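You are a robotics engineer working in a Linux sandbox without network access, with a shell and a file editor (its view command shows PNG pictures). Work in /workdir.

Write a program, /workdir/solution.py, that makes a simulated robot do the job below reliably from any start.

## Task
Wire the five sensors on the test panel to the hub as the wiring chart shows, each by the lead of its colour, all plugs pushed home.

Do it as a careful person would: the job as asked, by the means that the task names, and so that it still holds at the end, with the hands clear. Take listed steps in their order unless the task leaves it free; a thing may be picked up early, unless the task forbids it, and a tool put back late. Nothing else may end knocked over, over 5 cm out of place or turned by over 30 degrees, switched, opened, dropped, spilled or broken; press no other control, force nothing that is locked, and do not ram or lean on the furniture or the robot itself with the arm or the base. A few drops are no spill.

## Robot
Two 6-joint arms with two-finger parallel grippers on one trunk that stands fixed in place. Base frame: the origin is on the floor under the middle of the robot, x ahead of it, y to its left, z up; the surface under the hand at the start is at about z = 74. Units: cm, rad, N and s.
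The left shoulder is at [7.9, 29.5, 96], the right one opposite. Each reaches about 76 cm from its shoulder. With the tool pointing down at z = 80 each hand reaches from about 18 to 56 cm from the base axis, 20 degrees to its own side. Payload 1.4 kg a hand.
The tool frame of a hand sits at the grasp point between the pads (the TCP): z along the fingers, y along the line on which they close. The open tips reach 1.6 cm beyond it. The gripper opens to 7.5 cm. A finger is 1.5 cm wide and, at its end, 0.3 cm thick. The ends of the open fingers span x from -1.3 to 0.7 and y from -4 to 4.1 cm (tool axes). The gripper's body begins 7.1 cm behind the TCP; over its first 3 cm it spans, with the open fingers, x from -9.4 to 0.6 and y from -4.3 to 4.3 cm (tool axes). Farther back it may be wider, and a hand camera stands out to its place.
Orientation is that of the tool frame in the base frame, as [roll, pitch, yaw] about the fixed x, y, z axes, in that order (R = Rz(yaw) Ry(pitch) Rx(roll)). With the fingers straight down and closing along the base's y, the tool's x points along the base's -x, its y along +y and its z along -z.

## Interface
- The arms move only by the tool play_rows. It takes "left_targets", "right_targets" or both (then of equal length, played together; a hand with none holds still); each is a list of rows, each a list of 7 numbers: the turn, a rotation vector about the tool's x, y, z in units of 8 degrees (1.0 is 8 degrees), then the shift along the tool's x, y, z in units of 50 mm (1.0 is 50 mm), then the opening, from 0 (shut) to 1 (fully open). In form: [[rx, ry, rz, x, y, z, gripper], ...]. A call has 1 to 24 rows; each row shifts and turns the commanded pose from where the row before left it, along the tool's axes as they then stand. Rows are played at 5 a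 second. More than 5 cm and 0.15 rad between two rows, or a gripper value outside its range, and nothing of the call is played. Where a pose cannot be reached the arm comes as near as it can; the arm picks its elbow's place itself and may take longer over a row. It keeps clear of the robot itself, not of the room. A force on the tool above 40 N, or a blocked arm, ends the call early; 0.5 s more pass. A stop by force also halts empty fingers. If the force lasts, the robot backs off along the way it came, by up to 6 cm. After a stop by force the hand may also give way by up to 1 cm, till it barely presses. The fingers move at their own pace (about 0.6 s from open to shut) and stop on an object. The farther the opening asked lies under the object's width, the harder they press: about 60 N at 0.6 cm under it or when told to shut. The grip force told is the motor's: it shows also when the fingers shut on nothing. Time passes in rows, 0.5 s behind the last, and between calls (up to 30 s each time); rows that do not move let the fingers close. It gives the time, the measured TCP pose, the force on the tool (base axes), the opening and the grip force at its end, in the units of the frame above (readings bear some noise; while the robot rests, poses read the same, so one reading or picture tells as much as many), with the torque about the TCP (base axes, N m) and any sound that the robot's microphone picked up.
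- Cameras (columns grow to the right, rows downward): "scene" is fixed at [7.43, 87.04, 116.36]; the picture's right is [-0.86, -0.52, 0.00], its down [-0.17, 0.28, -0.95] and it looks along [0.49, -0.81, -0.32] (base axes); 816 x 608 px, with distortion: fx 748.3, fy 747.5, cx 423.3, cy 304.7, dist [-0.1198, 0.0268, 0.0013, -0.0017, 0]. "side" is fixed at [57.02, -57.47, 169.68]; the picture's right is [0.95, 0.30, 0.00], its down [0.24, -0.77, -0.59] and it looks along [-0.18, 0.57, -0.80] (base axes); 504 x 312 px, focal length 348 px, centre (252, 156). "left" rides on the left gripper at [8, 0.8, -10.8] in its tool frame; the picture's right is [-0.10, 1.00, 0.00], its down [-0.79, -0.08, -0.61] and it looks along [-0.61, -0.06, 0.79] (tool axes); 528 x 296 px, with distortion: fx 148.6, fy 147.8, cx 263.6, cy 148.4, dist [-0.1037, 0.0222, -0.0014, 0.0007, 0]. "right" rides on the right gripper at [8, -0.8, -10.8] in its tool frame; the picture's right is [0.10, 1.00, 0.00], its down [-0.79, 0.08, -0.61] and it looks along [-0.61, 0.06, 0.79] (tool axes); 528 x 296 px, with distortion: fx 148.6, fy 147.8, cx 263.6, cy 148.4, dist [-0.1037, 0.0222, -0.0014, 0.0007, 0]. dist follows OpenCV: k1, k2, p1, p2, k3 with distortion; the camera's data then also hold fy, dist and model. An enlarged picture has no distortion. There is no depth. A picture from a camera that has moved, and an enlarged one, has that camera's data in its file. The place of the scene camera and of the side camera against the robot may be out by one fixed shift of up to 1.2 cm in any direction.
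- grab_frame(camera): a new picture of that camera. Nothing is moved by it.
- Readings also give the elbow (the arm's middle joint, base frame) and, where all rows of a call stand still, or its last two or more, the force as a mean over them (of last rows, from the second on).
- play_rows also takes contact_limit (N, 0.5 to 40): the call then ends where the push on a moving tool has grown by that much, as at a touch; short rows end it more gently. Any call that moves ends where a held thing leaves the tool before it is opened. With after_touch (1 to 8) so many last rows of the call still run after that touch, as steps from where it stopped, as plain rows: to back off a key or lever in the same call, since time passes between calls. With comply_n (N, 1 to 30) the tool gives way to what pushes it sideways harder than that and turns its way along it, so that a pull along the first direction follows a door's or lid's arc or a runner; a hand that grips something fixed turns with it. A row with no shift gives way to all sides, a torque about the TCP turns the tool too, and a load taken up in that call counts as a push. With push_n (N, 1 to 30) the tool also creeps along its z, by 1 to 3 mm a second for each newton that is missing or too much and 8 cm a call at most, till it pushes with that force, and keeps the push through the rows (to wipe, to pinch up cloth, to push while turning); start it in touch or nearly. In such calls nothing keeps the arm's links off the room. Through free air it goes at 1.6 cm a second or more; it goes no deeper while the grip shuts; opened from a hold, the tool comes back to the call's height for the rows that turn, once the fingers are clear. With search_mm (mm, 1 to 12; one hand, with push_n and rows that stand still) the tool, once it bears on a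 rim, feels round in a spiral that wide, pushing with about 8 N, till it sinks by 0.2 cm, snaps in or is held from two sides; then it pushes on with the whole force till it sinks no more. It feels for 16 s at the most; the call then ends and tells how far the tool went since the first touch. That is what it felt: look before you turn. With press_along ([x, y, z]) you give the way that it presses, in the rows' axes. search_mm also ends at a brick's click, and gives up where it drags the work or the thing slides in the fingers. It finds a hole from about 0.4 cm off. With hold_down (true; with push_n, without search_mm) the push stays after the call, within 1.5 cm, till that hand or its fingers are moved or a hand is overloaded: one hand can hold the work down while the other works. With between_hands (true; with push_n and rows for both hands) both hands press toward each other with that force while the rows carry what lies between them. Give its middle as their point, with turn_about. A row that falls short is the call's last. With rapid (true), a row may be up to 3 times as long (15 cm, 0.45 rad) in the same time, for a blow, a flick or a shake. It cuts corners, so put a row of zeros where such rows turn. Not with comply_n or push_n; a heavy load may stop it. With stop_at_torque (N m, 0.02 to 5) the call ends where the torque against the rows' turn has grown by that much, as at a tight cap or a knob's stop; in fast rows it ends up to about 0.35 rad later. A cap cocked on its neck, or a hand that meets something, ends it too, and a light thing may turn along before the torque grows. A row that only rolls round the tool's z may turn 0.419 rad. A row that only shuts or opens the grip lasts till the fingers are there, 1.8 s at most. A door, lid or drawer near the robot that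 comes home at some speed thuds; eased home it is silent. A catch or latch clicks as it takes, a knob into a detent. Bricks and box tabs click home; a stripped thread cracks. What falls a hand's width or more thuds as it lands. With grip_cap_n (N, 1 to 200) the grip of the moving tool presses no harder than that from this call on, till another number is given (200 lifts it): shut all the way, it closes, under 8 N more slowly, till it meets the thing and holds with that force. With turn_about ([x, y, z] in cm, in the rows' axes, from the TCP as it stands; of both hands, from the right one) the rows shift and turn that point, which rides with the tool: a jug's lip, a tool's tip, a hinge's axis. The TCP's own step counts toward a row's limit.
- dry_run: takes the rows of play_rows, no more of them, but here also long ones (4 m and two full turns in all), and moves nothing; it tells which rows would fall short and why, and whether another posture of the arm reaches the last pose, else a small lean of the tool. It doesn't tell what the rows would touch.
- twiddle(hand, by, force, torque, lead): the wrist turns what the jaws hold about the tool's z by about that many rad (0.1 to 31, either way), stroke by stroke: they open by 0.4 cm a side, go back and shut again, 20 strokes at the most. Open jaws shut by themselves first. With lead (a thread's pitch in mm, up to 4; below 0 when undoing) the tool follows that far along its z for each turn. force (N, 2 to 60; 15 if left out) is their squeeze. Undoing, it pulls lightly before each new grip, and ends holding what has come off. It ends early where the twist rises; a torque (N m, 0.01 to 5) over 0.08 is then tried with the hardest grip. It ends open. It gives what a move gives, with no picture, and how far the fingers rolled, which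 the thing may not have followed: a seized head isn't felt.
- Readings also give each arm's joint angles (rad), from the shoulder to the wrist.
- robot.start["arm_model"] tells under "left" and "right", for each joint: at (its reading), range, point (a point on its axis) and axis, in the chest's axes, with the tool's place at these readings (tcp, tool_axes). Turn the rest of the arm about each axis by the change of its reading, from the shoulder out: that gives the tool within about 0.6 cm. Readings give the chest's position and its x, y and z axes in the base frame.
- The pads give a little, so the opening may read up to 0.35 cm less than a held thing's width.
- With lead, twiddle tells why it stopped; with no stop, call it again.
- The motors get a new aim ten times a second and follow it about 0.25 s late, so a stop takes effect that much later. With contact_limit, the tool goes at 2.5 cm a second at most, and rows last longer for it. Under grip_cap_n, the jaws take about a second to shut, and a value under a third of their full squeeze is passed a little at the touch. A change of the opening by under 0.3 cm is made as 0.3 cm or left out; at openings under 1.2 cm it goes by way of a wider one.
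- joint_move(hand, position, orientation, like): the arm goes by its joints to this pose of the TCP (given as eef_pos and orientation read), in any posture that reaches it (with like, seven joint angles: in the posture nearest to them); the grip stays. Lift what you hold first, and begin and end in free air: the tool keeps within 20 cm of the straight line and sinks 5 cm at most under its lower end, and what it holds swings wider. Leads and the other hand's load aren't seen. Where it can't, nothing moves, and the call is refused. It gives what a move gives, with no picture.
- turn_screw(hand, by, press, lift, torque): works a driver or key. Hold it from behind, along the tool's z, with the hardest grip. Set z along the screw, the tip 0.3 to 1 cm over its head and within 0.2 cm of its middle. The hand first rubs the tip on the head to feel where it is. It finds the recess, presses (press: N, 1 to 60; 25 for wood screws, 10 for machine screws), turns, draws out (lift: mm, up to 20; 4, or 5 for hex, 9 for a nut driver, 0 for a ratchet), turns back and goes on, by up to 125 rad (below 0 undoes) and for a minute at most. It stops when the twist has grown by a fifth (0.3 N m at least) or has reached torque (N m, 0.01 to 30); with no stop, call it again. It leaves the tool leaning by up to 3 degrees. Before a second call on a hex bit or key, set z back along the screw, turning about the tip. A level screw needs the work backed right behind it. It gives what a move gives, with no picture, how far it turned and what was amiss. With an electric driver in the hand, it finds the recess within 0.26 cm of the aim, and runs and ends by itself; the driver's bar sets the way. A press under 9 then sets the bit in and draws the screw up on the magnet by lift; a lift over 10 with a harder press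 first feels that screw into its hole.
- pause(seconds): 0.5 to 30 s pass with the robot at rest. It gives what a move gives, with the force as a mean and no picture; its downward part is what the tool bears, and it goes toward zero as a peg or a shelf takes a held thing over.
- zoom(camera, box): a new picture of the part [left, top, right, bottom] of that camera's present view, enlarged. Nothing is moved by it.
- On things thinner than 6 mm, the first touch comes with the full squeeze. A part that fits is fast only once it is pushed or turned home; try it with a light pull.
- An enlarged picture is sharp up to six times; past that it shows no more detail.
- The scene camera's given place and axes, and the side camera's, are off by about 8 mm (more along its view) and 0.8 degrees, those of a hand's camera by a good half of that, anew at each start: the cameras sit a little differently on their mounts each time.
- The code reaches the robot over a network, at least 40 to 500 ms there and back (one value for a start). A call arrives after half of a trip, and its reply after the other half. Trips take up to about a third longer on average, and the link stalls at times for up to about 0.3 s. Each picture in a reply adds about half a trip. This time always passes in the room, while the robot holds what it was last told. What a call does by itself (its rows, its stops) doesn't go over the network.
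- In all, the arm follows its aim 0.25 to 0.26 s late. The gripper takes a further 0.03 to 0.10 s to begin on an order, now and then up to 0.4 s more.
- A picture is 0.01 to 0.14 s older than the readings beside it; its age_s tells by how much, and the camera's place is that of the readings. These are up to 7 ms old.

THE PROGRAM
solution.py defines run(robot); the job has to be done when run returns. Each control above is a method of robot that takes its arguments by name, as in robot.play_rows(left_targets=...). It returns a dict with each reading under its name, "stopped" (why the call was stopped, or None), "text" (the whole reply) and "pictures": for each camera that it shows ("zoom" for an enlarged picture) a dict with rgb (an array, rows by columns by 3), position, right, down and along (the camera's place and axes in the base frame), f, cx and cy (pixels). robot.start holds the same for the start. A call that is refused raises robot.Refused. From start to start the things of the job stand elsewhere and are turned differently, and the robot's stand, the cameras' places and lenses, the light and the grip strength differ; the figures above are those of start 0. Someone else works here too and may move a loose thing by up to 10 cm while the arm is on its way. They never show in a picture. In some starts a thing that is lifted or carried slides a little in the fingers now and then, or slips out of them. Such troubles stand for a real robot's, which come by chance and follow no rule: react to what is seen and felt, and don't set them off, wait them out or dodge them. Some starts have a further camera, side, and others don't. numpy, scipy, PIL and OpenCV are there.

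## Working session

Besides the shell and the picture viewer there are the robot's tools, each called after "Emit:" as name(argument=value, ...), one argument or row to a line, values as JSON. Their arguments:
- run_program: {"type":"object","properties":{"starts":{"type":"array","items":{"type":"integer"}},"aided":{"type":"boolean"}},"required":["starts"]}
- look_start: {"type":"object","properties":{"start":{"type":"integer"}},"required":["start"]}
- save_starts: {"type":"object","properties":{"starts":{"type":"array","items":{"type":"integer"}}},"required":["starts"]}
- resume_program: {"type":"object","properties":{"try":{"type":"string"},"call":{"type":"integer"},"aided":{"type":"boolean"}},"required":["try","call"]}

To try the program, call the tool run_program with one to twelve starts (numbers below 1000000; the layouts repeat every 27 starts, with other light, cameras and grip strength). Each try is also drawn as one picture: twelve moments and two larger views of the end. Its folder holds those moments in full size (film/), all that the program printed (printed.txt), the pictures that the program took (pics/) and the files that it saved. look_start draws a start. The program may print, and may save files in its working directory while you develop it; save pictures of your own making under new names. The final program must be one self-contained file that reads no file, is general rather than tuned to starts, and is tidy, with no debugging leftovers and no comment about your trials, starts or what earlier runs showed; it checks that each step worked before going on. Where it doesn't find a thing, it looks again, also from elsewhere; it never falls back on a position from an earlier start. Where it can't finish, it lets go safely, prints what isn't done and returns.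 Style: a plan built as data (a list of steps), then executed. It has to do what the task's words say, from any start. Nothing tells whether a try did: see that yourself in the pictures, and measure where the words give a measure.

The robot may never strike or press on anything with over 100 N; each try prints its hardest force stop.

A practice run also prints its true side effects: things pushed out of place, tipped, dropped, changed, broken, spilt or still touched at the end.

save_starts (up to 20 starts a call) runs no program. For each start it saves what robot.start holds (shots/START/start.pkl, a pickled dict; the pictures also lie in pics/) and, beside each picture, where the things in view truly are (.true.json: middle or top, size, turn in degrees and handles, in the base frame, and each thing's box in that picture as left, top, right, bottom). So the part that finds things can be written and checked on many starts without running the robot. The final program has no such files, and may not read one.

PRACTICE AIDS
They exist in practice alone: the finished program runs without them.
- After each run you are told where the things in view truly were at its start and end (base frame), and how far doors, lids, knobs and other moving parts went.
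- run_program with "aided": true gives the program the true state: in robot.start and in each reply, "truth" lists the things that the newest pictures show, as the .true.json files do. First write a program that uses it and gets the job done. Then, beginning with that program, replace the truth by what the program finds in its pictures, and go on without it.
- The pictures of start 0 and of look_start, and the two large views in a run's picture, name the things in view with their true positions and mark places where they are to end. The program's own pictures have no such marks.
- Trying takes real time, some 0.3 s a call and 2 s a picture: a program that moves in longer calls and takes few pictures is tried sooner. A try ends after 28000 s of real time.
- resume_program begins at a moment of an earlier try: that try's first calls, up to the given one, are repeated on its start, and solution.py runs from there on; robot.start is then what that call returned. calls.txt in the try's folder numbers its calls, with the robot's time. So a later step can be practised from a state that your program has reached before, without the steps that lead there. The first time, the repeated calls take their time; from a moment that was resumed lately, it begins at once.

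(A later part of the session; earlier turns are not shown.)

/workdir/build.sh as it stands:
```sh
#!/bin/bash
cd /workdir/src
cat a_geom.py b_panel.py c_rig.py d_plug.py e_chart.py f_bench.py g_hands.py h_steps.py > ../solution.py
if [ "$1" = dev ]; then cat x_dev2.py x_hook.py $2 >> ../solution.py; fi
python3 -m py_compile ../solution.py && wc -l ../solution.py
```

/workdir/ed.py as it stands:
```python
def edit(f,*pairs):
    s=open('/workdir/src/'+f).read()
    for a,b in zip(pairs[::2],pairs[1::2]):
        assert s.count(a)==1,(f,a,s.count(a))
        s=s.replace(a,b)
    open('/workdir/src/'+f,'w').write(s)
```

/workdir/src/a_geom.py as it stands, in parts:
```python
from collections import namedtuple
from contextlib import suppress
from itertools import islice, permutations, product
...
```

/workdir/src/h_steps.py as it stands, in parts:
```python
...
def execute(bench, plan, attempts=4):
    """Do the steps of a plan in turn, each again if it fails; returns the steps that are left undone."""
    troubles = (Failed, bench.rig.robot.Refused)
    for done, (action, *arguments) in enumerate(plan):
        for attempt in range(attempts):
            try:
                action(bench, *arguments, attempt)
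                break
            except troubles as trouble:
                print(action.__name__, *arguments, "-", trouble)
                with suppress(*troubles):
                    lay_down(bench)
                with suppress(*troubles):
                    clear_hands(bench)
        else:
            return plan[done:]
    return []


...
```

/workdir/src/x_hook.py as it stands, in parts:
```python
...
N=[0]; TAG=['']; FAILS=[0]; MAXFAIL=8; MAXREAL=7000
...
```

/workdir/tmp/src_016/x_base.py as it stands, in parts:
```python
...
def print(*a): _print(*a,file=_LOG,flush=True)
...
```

```bash
cd /workdir && ./build.sh && cat > t_lint.py <<'E'
import ast,collections,symtable
src=open('solution.py').read(); T=ast.parse(src)
loads=collections.Counter(n.id for n in ast.walk(T) if isinstance(n,ast.Name) and isinstance(n.ctx,ast.Load))
attrs=collections.Counter(n.attr for n in ast.walk(T) if isinstance(n,ast.Attribute) and isinstance(n.ctx,ast.Load))
for n in T.body:
    names=[]
    if isinstance(n,(ast.FunctionDef,ast.ClassDef)): names=[n.name]
    elif isinstance(n,(ast.Import,ast.ImportFrom)): names=[(a.asname or a.name) for a in n.names]
    elif isinstance(n,ast.Assign): names=[x.id for t in n.targets for x in ast.walk(t) if isinstance(x,ast.Name)]
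    for x in names:
        if not loads[x]: print('unused',x)
    if isinstance(n,ast.ClassDef):
        for m in n.body:
            if isinstance(m,ast.FunctionDef) and not attrs[m.name] and not m.name.startswith('__'): print('unused method',m.name)
for n in ast.walk(T):
    if isinstance(n,ast.Attribute) and isinstance(n.ctx,ast.Store) and not attrs[n.attr]: print('unused attr',n.attr)
    if isinstance(n,ast.FunctionDef):
        L={x.id for x in ast.walk(n) if isinstance(x,ast.Name) and isinstance(x.ctx,ast.Load)}
        for x in {x.id for x in ast.walk(n) if isinstance(x,ast.Name) and isinstance(x.ctx,ast.Store)}|{a.arg for a in n.args.args}:
            if x not in L and x not in('_','self','attempt'): print('unused local',n.name,x)
import builtins
G=symtable.symtable(src,'s','exec'); top={s.get_name() for s in G.get_symbols() if s.is_assigned() or s.is_imported() or s.is_namespace()}
def walk(t):
    for s in t.get_symbols():
        if s.is_global() and s.is_referenced() and s.get_name() not in top and not hasattr(builtins,s.get_name()): print('UNDEFINED',t.get_name(),s.get_name())
    for c in t.get_children(): walk(c)
walk(G)
print('longest',sorted(map(len,src.split('\n')))[-8:])
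E
python3 t_lint.py; grep -n "#" solution.py
```

```text
1604 ../solution.py
unused run
longest [131, 132, 132, 136, 138, 141, 142, 146]
157:# The panel's frame: origin in the middle hub port, x into the face, y to the left, z up.
558:# A plug's frame: origin in the middle of its coloured body, x toward its tip.
767:# The chart's frame: origin in the middle of its third bar, x to the right, y down the sheet.
```

```bash
cd /workdir && python3 - <<'E'
from ed import edit
edit('a_geom.py','''from collections import namedtuple
''','''"""Wire the five sensors of the test panel to its hub, each by the lead that the wiring chart names.

The hand cameras find the panel, read the chart and find the leads. A plan (a list of steps) then moves
the leads that are in the way and wires one lead after the other, from right to left. At the end every
socket is inspected, and whatever is still amiss is planned anew. Units: cm, rad, N.
"""
from collections import namedtuple
''')
edit('h_steps.py','troubles = (Failed, bench.rig.robot.Refused)','troubles = (Failed, bench.rig.robot.Refused, ValueError, cv2.error)')
E
./build.sh && python3 t_lint.py && cp solution.py tmp/final_v1.py
```

```text
1610 ../solution.py
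unused run
longest [131, 132, 132, 136, 138, 141, 142, 146]
```

Emit:
run_program(
  starts=[405,406,407,408,409,410,411,412,413,414,415,416],
)

```text
start 405: the program ran to its end; ended at 667 s after 469 calls; force stops 0; side effects: none; picture: runs/029_start405/film.png
truly, at the start (base frame, cm): yellow lead middle [30.1, 8.0, 74.3]; yellow plug middle [40.3, 4.8, 74.7], turned -122.0 degrees; yellow plug middle [37.2, 0.1, 74.7], turned -123.0 degrees; orange lead middle [36.6, -28.4, 74.3]; orange plug middle [47.0, -26.0, 74.7], turned -92.0 degrees; orange plug middle [46.8, -31.6, 74.7], turned -92.0 degrees; green lead middle [55.1, 32.4, 74.3]; green plug middle [62.8, 39.2, 74.7], turned -57.0 degrees; green plug middle [65.8, 34.5, 74.7], turned -57.0 degrees; purple lead middle [29.8, 20.1, 74.6]; purple plug middle [39.2, 21.0, 74.9], turned 103.0 degrees; purple plug middle [38.9, 15.3, 74.7], turned 56.0 degrees; black lead middle [30.8, -5.2, 74.3]; black plug middle [41.4, -6.6, 74.7], turned -113.0 degrees; black plug middle [39.2, -11.8, 74.7], turned -113.0 degrees
truly, at the end (base frame, cm): yellow lead middle [39.3, 18.0, 76.7]; yellow plug middle [47.6, 11.3, 78.0], turned -90.0 degrees; yellow plug middle [47.6, 25.5, 78.0], turned -90.0 degrees; orange lead middle [39.0, 10.0, 76.5]; orange plug middle [47.6, 20.5, 78.0], turned -89.0 degrees; orange plug middle [47.6, -0.1, 78.0], turned -90.0 degrees; green lead middle [39.9, 4.7, 77.5]; green plug middle [47.6, -5.5, 78.0], turned -90.0 degrees; green plug middle [47.6, 15.1, 78.0], turned -90.0 degrees; purple lead middle [41.8, -2.1, 77.1]; purple plug middle [47.6, -10.5, 78.0], turned 90.0 degrees; purple plug middle [47.6, 7.5, 78.0], turned 90.0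 degrees; black lead middle [38.7, -6.0, 76.4]; black plug middle [47.6, 3.7, 78.0], turned -89.0 degrees; black plug middle [47.6, -15.5, 78.0], turned -90.0 degrees

start 406: the program ran to its end; ended at 732 s after 446 calls; force stops 0; side effects: none; picture: runs/029_start406/film.png
truly, at the start (base frame, cm): yellow lead middle [36.5, -4.3, 74.3]; yellow plug middle [47.0, -2.7, 74.7], turned -97.0 degrees; yellow plug middle [46.4, -8.3, 74.7], turned -97.0 degrees; orange lead middle [41.2, -35.9, 74.3]; orange plug middle [51.6, -33.3, 74.7], turned -91.0 degrees; orange plug middle [51.5, -38.9, 74.7], turned -91.0 degrees; green lead middle [34.9, 25.4, 74.3]; green plug middle [45.5, 26.7, 74.7], turned -98.0 degrees; green plug middle [44.7, 21.1, 74.7], turned -98.0 degrees; purple lead middle [36.2, 9.4, 74.3]; purple plug middle [46.7, 7.6, 74.7], turned -115.0 degrees; purple plug middle [44.4, 2.5, 74.7], turned -115.0 degrees; black lead middle [29.7, -19.6, 74.3]; black plug middle [37.4, -12.2, 74.7], turned -61.0 degrees; black plug middle [40.1, -17.1, 74.7], turned -61.0 degrees
truly, at the end (base frame, cm): yellow lead middle [39.3, 8.0, 76.7]; yellow plug middle [47.6, 1.3, 78.0], turned -90.0 degrees; yellow plug middle [47.6, 15.5, 78.0], turned -90.0 degrees; orange lead middle [39.0, 0.0, 76.5]; orange plug middle [47.6, 10.5, 78.0], turned -89.0 degrees; orange plug middle [47.6, -10.1, 78.0], turned -90.0 degrees; green lead middle [39.8, -5.1, 77.4]; green plug middle [47.6, -15.5, 78.0], turned -90.0 degrees; green plug middle [47.6, 5.1, 78.0], turned -90.0 degrees; purple lead middle [39.5, -11.6, 76.8]; purple plug middle [47.6, -20.5, 78.0], turned -90.0 degrees; purple plug middle [47.6, -2.5, 78.0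], turned -90.0 degrees; black lead middle [38.7, -16.0, 76.5]; black plug middle [47.6, -6.3, 78.0], turned -90.0 degrees; black plug middle [47.6, -25.5, 78.0], turned -90.0 degrees

start 407: the program ran to its end; ended at 786 s after 433 calls; force stops 0; side effects: none; picture: runs/029_start407/film.png
truly, at the start (base frame, cm): yellow lead middle [35.7, 4.5, 74.3]; yellow plug middle [46.3, 3.4, 74.7], turned -111.0 degrees; yellow plug middle [44.3, -1.9, 74.7], turned -111.0 degrees; orange lead middle [39.5, -32.7, 74.3]; orange plug middle [49.9, -30.2, 74.7], turned -92.0 degrees; orange plug middle [49.8, -35.8, 74.7], turned -92.0 degrees; green lead middle [38.5, 37.5, 74.3]; green plug middle [48.9, 35.0, 74.7], turned -118.0 degrees; green plug middle [46.2, 30.1, 74.7], turned -118.0 degrees; purple lead middle [32.8, 20.9, 74.3]; purple plug middle [43.0, 17.9, 74.7], turned -121.0 degrees; purple plug middle [40.1, 13.1, 74.7], turned -121.0 degrees; black lead middle [27.4, -13.6, 74.3]; black plug middle [35.8, -7.1, 74.7], turned -68.0 degrees; black plug middle [38.0, -12.3, 74.7], turned -68.0 degrees; wiring chart middle [68.4, 11.2, 87.3], turned -91.0 degrees
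truly, at the end (base frame, cm): yellow lead middle [39.3, 13.0, 76.7]; yellow plug middle [47.6, 6.3, 78.0], turned -90.0 degrees; yellow plug middle [47.6, 20.5, 78.0], turned -90.0 degrees; orange lead middle [39.1, 5.0, 76.4]; orange plug middle [47.6, 15.5, 78.0], turned -90.0 degrees; orange plug middle [47.6, -5.1, 78.0], turned -90.0 degrees; green lead middle [39.8, -0.2, 77.3]; green plug middle [47.6, -10.5, 78.0], turned -90.0 degrees; green plug middle [47.6, 10.1, 78.0], turned -89.0 degrees; purple lead middle [39.4, -6.8, 76.7]; purple plug middle [47.6, -15.5, 78.0], turned -90.0 degrees; purple plug middle [47.6, 2.5, 78.0], turned -90.0 degrees; black lead middle [38.7, -11.0, 76.4]; black plug middle [47.6, -1.3, 78.0], turned -90.0 degrees; black plug middle [47.6, -20.5, 78.0], turned -90.0 degrees

start 408: the program ran to its end; ended at 610 s after 450 calls; force stops 0; side effects: none; picture: runs/029_start408/film.png
truly, at the start (base frame, cm): yellow lead middle [33.6, 5.3, 74.3]; yellow plug middle [43.4, 9.4, 74.7], turned -83.0 degrees; yellow plug middle [44.1, 3.8, 74.7], turned -82.0 degrees; orange lead middle [48.7, -31.0, 74.3]; orange plug middle [55.4, -22.7, 74.7], turned -54.0 degrees; orange plug middle [58.7, -27.2, 74.7], turned -54.0 degrees; green lead middle [41.6, 37.5, 74.3]; green plug middle [51.7, 41.0, 74.7], turned -86.0 degrees; green plug middle [52.1, 35.4, 74.7], turned -86.0 degrees; purple lead middle [40.9, 16.7, 74.3]; purple plug middle [51.6, 16.7, 74.7], turned -105.0 degrees; purple plug middle [50.2, 11.3, 74.7], turned -105.0 degrees; black lead middle [40.5, -15.1, 74.3]; black plug middle [49.1, -8.8, 74.7], turned -69.0 degrees; black plug middle [51.2, -14.0, 74.7], turned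 -69.0 degrees
truly, at the end (base frame, cm): yellow lead middle [44.3, 18.0, 76.8]; yellow plug middle [52.6, 11.3, 78.0], turned -90.0 degrees; yellow plug middle [52.6, 25.5, 78.0], turned -89.0 degrees; orange lead middle [44.0, 10.0, 76.5]; orange plug middle [52.6, 20.5, 78.0], turned -89.0 degrees; orange plug middle [52.6, -0.1, 78.0], turned -90.0 degrees; green lead middle [44.7, 4.8, 77.4]; green plug middle [52.6, -5.5, 78.0], turned -90.0 degrees; green plug middle [52.6, 15.1, 78.0], turned -90.0 degrees; purple lead middle [44.5, -1.7, 76.8]; purple plug middle [52.6, -10.5, 78.0], turned -90.0 degrees; purple plug middle [52.6, 7.5, 78.0], turned -90.0 degrees; black lead middle [43.7, -6.0, 76.4]; black plug middle [52.6, 3.7, 78.0], turned -90.0 degrees; black plug middle [52.6, -15.5, 78.0], turned -90.0 degrees

start 409: the program ran to its end; ended at 609 s after 452 calls; force stops 0; side effects: none; picture: runs/029_start409/film.png
truly, at the start (base frame, cm): yellow lead middle [36.3, -12.5, 74.5]; yellow plug middle [45.9, -8.1, 74.7], turned -79.0 degrees; yellow plug middle [46.9, -13.0, 74.8], turned -80.0 degrees; orange lead middle [35.3, -37.8, 74.3]; orange plug middle [43.4, -30.8, 74.7], turned -64.0 degrees; orange plug middle [45.8, -35.9, 74.7], turned -64.0 degrees; green lead middle [40.3, 21.3, 74.3]; green plug middle [50.6, 18.8, 74.7], turned -119.0 degrees; green plug middle [47.9, 13.9, 74.7], turned -119.0 degrees; purple lead middle [39.9, 4.1, 74.3]; purple plug middle [50.4, 5.6, 74.7], turned -97.0 degrees; purple plug middle [49.7, 0.0, 74.7], turned -97.0 degrees; black lead middle [39.6, -16.1, 74.3]; black plug middle [50.0, -18.8, 74.7], turned -119.0 degrees; black plug middle [47.1, -23.6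, 74.7], turned -117.0 degrees
truly, at the end (base frame, cm): yellow lead middle [44.3, 3.1, 76.8]; yellow plug middle [52.6, -3.7, 78.0], turned -90.0 degrees; yellow plug middle [52.6, 10.5, 78.0], turned -90.0 degrees; orange lead middle [44.0, -5.0, 76.4]; orange plug middle [52.6, 5.5, 78.0], turned -90.0 degrees; orange plug middle [52.6, -15.1, 78.0], turned -90.0 degrees; green lead middle [44.8, -10.2, 77.4]; green plug middle [52.6, -20.5, 78.0], turned -90.0 degrees; green plug middle [52.6, 0.1, 78.0], turned -90.0 degrees; purple lead middle [44.5, -16.6, 76.8]; purple plug middle [52.6, -25.5, 78.0], turned -91.0 degrees; purple plug middle [52.6, -7.5, 78.0], turned -90.0 degrees; black lead middle [43.7, -21.0, 76.3]; black plug middle [52.6, -11.3, 78.0], turned -90.0 degrees; black plug middle [52.6, -30.5, 78.0], turned -90.0 degrees

start 410: the program ran to its end; ended at 832 s after 558 calls; force stops 0; side effects: none; picture: runs/029_start410/film.png
truly, at the start (base frame, cm): yellow lead middle [34.5, -7.4, 74.5]; yellow plug middle [43.3, -2.4, 74.7], turned -75.0 degrees; yellow plug middle [44.8, -4.9, 74.8], turned -65.0 degrees; orange lead middle [42.3, -27.6, 74.3]; orange plug middle [52.8, -29.7, 74.7], turned -116.0 degrees; orange plug middle [50.3, -34.7, 74.7], turned -116.0 degrees; green lead middle [35.3, 24.6, 74.3]; green plug middle [45.9, 23.4, 74.7], turned -111.0 degrees; green plug middle [43.8, 18.2, 74.7], turned -111.0 degrees; purple lead middle [41.5, 2.0, 74.3]; purple plug middle [51.3, 5.2, 74.7], turned -80.0 degrees; purple plug middle [52.3, -0.3, 74.7], turned -80.0 degrees; black lead middle [35.8, -9.3, 74.5]; black plug middle [46.1, -11.9, 74.7], turned -120.0 degrees; black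 plug middle [43.4, -16.8, 74.7], turned -118.0 degrees
truly, at the end (base frame, cm): yellow lead middle [44.3, 8.1, 76.7]; yellow plug middle [52.6, 1.3, 78.0], turned -90.0 degrees; yellow plug middle [52.6, 15.5, 78.0], turned -90.0 degrees; orange lead middle [44.0, 0.0, 76.5]; orange plug middle [52.6, 10.5, 78.0], turned -90.0 degrees; orange plug middle [52.6, -10.1, 78.0], turned -91.0 degrees; green lead middle [44.8, -5.2, 77.5]; green plug middle [52.6, -15.5, 78.0], turned -90.0 degrees; green plug middle [52.6, 5.1, 78.0], turned -90.0 degrees; purple lead middle [46.8, -12.5, 77.1]; purple plug middle [52.7, -20.5, 78.0], turned 90.0 degrees; purple plug middle [52.6, -2.5, 78.0], turned 91.0 degrees; black lead middle [43.6, -16.0, 76.4]; black plug middle [52.6, -6.3, 78.0], turned -90.0 degrees; black plug middle [52.6, -25.5, 78.0], turned -91.0 degrees
plug_in purple 3 1 - the purple plug did not snap into 3

start 411: the program ran to its end; ended at 639 s after 432 calls; force stops 0; side effects: none; picture: runs/029_start411/film.png
truly, at the start (base frame, cm): yellow lead middle [31.8, -7.6, 74.3]; yellow plug middle [42.4, -7.3, 74.7], turned -104.0 degrees; yellow plug middle [41.1, -12.7, 74.7], turned -104.0 degrees; orange lead middle [38.5, -37.0, 74.3]; orange plug middle [49.1, -38.2, 74.7], turned -112.0 degrees; orange plug middle [47.0, -43.4, 74.7], turned -112.0 degrees; green lead middle [36.7, 23.2, 74.3]; green plug middle [47.3, 22.7, 74.7], turned -108.0 degrees; green plug middle [45.6, 17.4, 74.7], turned -108.0 degrees; purple lead middle [33.4, 8.7, 74.3]; purple plug middle [44.0, 9.3, 74.7], turned -102.0 degrees; purple plug middle [42.8, 3.8, 74.7], turned -102.0 degrees; black lead middle [36.1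, -25.7, 74.3]; black plug middle [46.6, -23.7, 74.7], turned -94.0 degrees; black plug middle [46.2, -29.3, 74.7], turned -94.0 degrees
truly, at the end (base frame, cm): yellow lead middle [39.3, 2.9, 76.7]; yellow plug middle [47.6, -3.7, 78.0], turned -90.0 degrees; yellow plug middle [47.6, 10.5, 78.0], turned -89.0 degrees; orange lead middle [39.0, -5.0, 76.4]; orange plug middle [47.6, 5.5, 78.0], turned -89.0 degrees; orange plug middle [47.6, -15.1, 78.0], turned -90.0 degrees; green lead middle [39.8, -10.2, 77.4]; green plug middle [47.6, -20.5, 78.0], turned -90.0 degrees; green plug middle [47.6, 0.1, 78.0], turned -89.0 degrees; purple lead middle [39.5, -16.7, 76.8]; purple plug middle [47.6, -25.5, 78.0], turned -90.0 degrees; purple plug middle [47.6, -7.5, 78.0], turned -89.0 degrees; black lead middle [38.7, -21.0, 76.4]; black plug middle [47.6, -11.3, 78.0], turned -89.0 degrees; black plug middle [47.6, -30.5, 78.0], turned -91.0 degrees

start 412: the program ran to its end; ended at 612 s after 449 calls; force stops 0; side effects: none; picture: runs/029_start412/film.png
truly, at the start (base frame, cm): yellow lead middle [40.8, -11.9, 74.3]; yellow plug middle [51.2, -9.5, 74.7], turned -92.0 degrees; yellow plug middle [50.9, -15.1, 74.7], turned -92.0 degrees; orange lead middle [42.8, -36.8, 74.3]; orange plug middle [53.4, -36.6, 74.7], turned -104.0 degrees; orange plug middle [52.1, -42.0, 74.7], turned -104.0 degrees; green lead middle [36.5, 21.1, 74.3]; green plug middle [47.1, 19.7, 74.7], turned -112.0 degrees; green plug middle [45.0, 14.6, 74.7], turned -112.0 degrees; purple lead middle [39.8, 5.5, 74.3]; purple plug middle [50.2, 7.9, 74.7], turned -92.0 degrees; purple plug middle [50.0, 2.3, 74.7], turned -92.0 degrees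; black lead middle [41.7, -28.0, 74.3]; black plug middle [51.6, -24.0, 74.7], turned -83.0 degrees; black plug middle [52.3, -29.5, 74.7], turned -83.0 degrees
truly, at the end (base frame, cm): yellow lead middle [44.3, 3.0, 76.8]; yellow plug middle [52.6, -3.7, 78.0], turned -90.0 degrees; yellow plug middle [52.6, 10.5, 78.0], turned -90.0 degrees; orange lead middle [44.0, -5.0, 76.5]; orange plug middle [52.6, 5.5, 78.0], turned -90.0 degrees; orange plug middle [52.6, -15.1, 78.0], turned -90.0 degrees; green lead middle [44.8, -10.2, 77.4]; green plug middle [52.6, -20.5, 78.0], turned -90.0 degrees; green plug middle [52.6, 0.1, 78.0], turned -89.0 degrees; purple lead middle [44.5, -16.6, 76.8]; purple plug middle [52.6, -25.5, 78.0], turned -90.0 degrees; purple plug middle [52.6, -7.5, 78.0], turned -89.0 degrees; black lead middle [43.7, -20.9, 76.4]; black plug middle [52.6, -11.3, 78.0], turned -90.0 degrees; black plug middle [52.6, -30.5, 78.0], turned -90.0 degrees
calibrate right - the right camera does not show its fingertips clearly

start 413: the program ran to its end; ended at 577 s after 457 calls; force stops 0; side effects: none; picture: runs/029_start413/film.png
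truly, at the start (base frame, cm): yellow lead middle [36.5, -6.8, 74.3]; yellow plug middle [46.0, -1.9, 74.7], turned -78.0 degrees; yellow plug middle [47.1, -7.4, 74.7], turned -78.0 degrees; orange lead middle [39.9, -29.6, 74.3]; orange plug middle [50.2, -32.4, 74.7], turned -120.0 degrees; orange plug middle [47.4, -37.2, 74.7], turned -120.0 degrees; green lead middle [36.7, 25.6, 74.3]; green plug middle [47.3, 26.2, 74.7], turned -102.0 degrees; green plug middle [46.1, 20.7, 74.7], turned -102.0 degrees; purple lead middle [33.1, 10.0, 74.3]; purple plug middle [43.7, 9.0, 74.7], turned -111.0 degrees; purple plug middle [41.7, 3.8, 74.7], turned -111.0 degrees; black lead middle [32.2, -14.9, 74.3]; black plug middle [42.6, -12.8, 74.7], turned -94.0 degrees; black plug middle [42.3, -18.4, 74.7], turned -94.0 degrees
truly, at the end (base frame, cm): yellow lead middle [39.2, 8.1, 76.8]; yellow plug middle [47.6, 1.3, 78.0], turned -90.0 degrees; yellow plug middle [47.6, 15.5, 78.0], turned -90.0 degrees; orange lead middle [39.0, 0.0, 76.5]; orange plug middle [47.6, 10.5, 78.0], turned -89.0 degrees; orange plug middle [47.6, -10.1, 78.0], turned -90.0 degrees; green lead middle [39.8, -5.2, 77.4]; green plug middle [47.6, -15.5, 78.0], turned -90.0 degrees; green plug middle [47.6, 5.1, 78.0], turned -90.0 degrees; purple lead middle [39.5, -11.6, 76.8]; purple plug middle [47.6, -20.5, 78.0], turned -90.0 degrees; purple plug middle [47.6, -2.5, 78.0], turned -90.0 degrees; black lead middle [38.7, -16.0, 76.4]; black plug middle [47.6, -6.3, 78.0], turned -89.0 degrees; black plug middle [47.6, -25.5, 78.0], turned -90.0 degrees

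start 414: the program ran to its end; ended at 624 s after 462 calls; force stops 0; side effects: none; picture: runs/029_start414/film.png
truly, at the start (base frame, cm): yellow lead middle [35.0, -12.5, 74.3]; yellow plug middle [44.8, -8.4, 74.7], turned -83.0 degrees; yellow plug middle [45.6, -13.9, 74.7], turned -83.0 degrees; orange lead middle [32.5, -40.4, 74.3]; orange plug middle [42.4, -36.5, 74.7], turned -83.0 degrees; orange plug middle [43.1, -42.0, 74.7], turned -83.0 degrees; green lead middle [49.6, 25.4, 74.3]; green plug middle [60.2, 26.3, 74.7], turned -101.0 degrees; green plug middle [59.2, 20.7, 74.7], turned -100.0 degrees; purple lead middle [36.5, 1.6, 74.3]; purple plug middle [43.8, 9.4, 74.7], turned -58.0 degrees; purple plug middle [46.7, 4.6, 74.7], turned -58.0 degrees; black lead middle [34.4, -29.6, 74.3]; black plug middle [41.6, -21.7, 74.7], turned -57.0 degrees; black plug middle [44.6, -26.4, 74.7], turned -57.0 degrees
truly, at the end (base frame, cm): yellow lead middle [39.2, 3.0, 76.7]; yellow plug middle [47.6, -3.7, 78.0], turned -89.0 degrees; yellow plug middle [47.6, 10.5, 78.0], turned -90.0 degrees; orange lead middle [39.0, -5.0, 76.4]; orange plug middle [47.6, 5.5, 78.0], turned -90.0 degrees; orange plug middle [47.6, -15.1, 78.0], turned -90.0 degrees; green lead middle [39.7, -10.2, 77.4]; green plug middle [47.6, -20.5, 78.0], turned -90.0 degrees; green plug middle [47.6, 0.1, 78.0], turned -90.0 degrees; purple lead middle [39.5, -16.7, 76.8]; purple plug middle [47.6, -25.5, 78.0], turned -90.0 degrees; purple plug middle [47.6, -7.5, 78.0], turned -89.0 degrees; black lead middle [38.7, -21.0, 76.4]; black plug middle [47.6, -11.3, 78.0], turned -90.0 degrees; black plug middle [47.6, -30.5, 78.0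], turned -90.0 degrees
calibrate right - the right camera does not show its fingertips clearly

start 415: the program ran to its end; ended at 592 s after 434 calls; force stops 0; side effects: none; picture: runs/029_start415/film.png
truly, at the start (base frame, cm): yellow lead middle [29.7, -1.6, 74.3]; yellow plug middle [40.3, -3.1, 74.7], turned -113.0 degrees; yellow plug middle [38.1, -8.3, 74.7], turned -113.0 degrees; orange lead middle [29.4, -35.3, 74.3]; orange plug middle [40.0, -36.0, 74.7], turned -109.0 degrees; orange plug middle [38.2, -41.3, 74.7], turned -109.0 degrees; green lead middle [33.6, 25.7, 74.3]; green plug middle [42.0, 32.3, 74.7], turned -67.0 degrees; green plug middle [44.2, 27.2, 74.7], turned -67.0 degrees; purple lead middle [34.8, 11.9, 74.3]; purple plug middle [45.5, 11.4, 74.7], turned -108.0 degrees; purple plug middle [43.7, 6.0, 74.7], turned -108.0 degrees; black lead middle [30.2, -12.4, 74.3]; black plug middle [40.6, -14.7, 74.7], turned -118.0 degrees; black plug middle [38.0, -19.7, 74.7], turned -118.0 degrees
truly, at the end (base frame, cm): yellow lead middle [39.2, 8.0, 76.7]; yellow plug middle [47.6, 1.3, 78.0], turned -90.0 degrees; yellow plug middle [47.6, 15.5, 78.0], turned -90.0 degrees; orange lead middle [39.0, 0.0, 76.4]; orange plug middle [47.6, 10.5, 78.0], turned -89.0 degrees; orange plug middle [47.6, -10.1, 78.0], turned -90.0 degrees; green lead middle [39.8, -5.2, 77.3]; green plug middle [47.6, -15.5, 78.0], turned -90.0 degrees; green plug middle [47.6, 5.1, 78.0], turned -90.0 degrees; purple lead middle [39.5, -11.7, 76.8]; purple plug middle [47.6, -20.5, 78.0], turned -89.0 degrees; purple plug middle [47.6, -2.5, 78.0], turned -90.0 degrees; black lead middle [38.7, -16.1, 76.3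]; black plug middle [47.6, -6.3, 78.0], turned -89.0 degrees; black plug middle [47.6, -25.5, 78.0], turned -90.0 degrees

start 416: the program ran to its end; ended at 642 s after 424 calls; force stops 0; side effects: none; picture: runs/029_start416/film.png
truly, at the start (base frame, cm): yellow lead middle [30.3, -11.9, 74.3]; yellow plug middle [39.8, -7.1, 74.7], turned -79.0 degrees; yellow plug middle [40.9, -12.6, 74.7], turned -79.0 degrees; orange lead middle [39.4, -42.3, 74.3]; orange plug middle [49.2, -37.9, 74.7], turned -81.0 degrees; orange plug middle [50.1, -43.4, 74.7], turned -81.0 degrees; green lead middle [28.8, 24.2, 74.3]; green plug middle [39.5, 24.6, 74.7], turned -103.0 degrees; green plug middle [38.2, 19.1, 74.7], turned -103.0 degrees; purple lead middle [30.7, 6.8, 74.3]; purple plug middle [41.3, 5.9, 74.7], turned -110.0 degrees; purple plug middle [39.5, 0.7, 74.7], turned -110.0 degrees; black lead middle [33.6, -22.6, 74.3]; black plug middle [44.3, -23.1, 74.7], turned -108.0 degrees; black plug middle [42.6, -28.4, 74.7], turned -108.0 degrees; wiring chart middle [67.1, -4.0, 87.3], turned -93.0 degrees
truly, at the end (base frame, cm): yellow lead middle [39.3, 3.0, 76.7]; yellow plug middle [47.6, -3.7, 78.0], turned -90.0 degrees; yellow plug middle [47.6, 10.5, 78.0], turned -90.0 degrees; orange lead middle [39.0, -5.0, 76.3]; orange plug middle [47.6, 5.5, 78.0], turned -89.0 degrees; orange plug middle [47.6, -15.1, 78.0], turned -90.0 degrees; green lead middle [39.8, -10.2, 77.3]; green plug middle [47.6, -20.5, 78.0], turned -89.0 degrees; green plug middle [47.6, 0.1, 78.0], turned -90.0 degrees; purple lead middle [39.5, -16.7, 76.8]; purple plug middle [47.6, -25.5, 78.0], turned -90.0 degrees; purple plug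 middle [47.6, -7.5, 78.0], turned -89.0 degrees; black lead middle [38.7, -21.0, 76.4]; black plug middle [47.6, -11.3, 78.0], turned -89.0 degrees; black plug middle [47.6, -30.5, 78.0], turned -90.0 degrees
```

```bash
cd /workdir && ls runs/029_start410/film | tail -3; ls runs/029_start410/pics | head -12 | tr '\n' ' '; ls runs/029_start410/pics | tail -8 | tr '\n' ' '
```

```text
09_610s.png
10_718s.png
11_832s.png
000_left.json 000_left.png 000_right.json 000_right.png 000_scene.json 000_scene.png 000_side.json 000_side.png 003_zoom.json 003_zoom.png 006_zoom.json 006_zoom.png 601_zoom.json 601_zoom.png 603_zoom.json 603_zoom.png 605_zoom.json 605_zoom.png 607_zoom.json 607_zoom.png 
```

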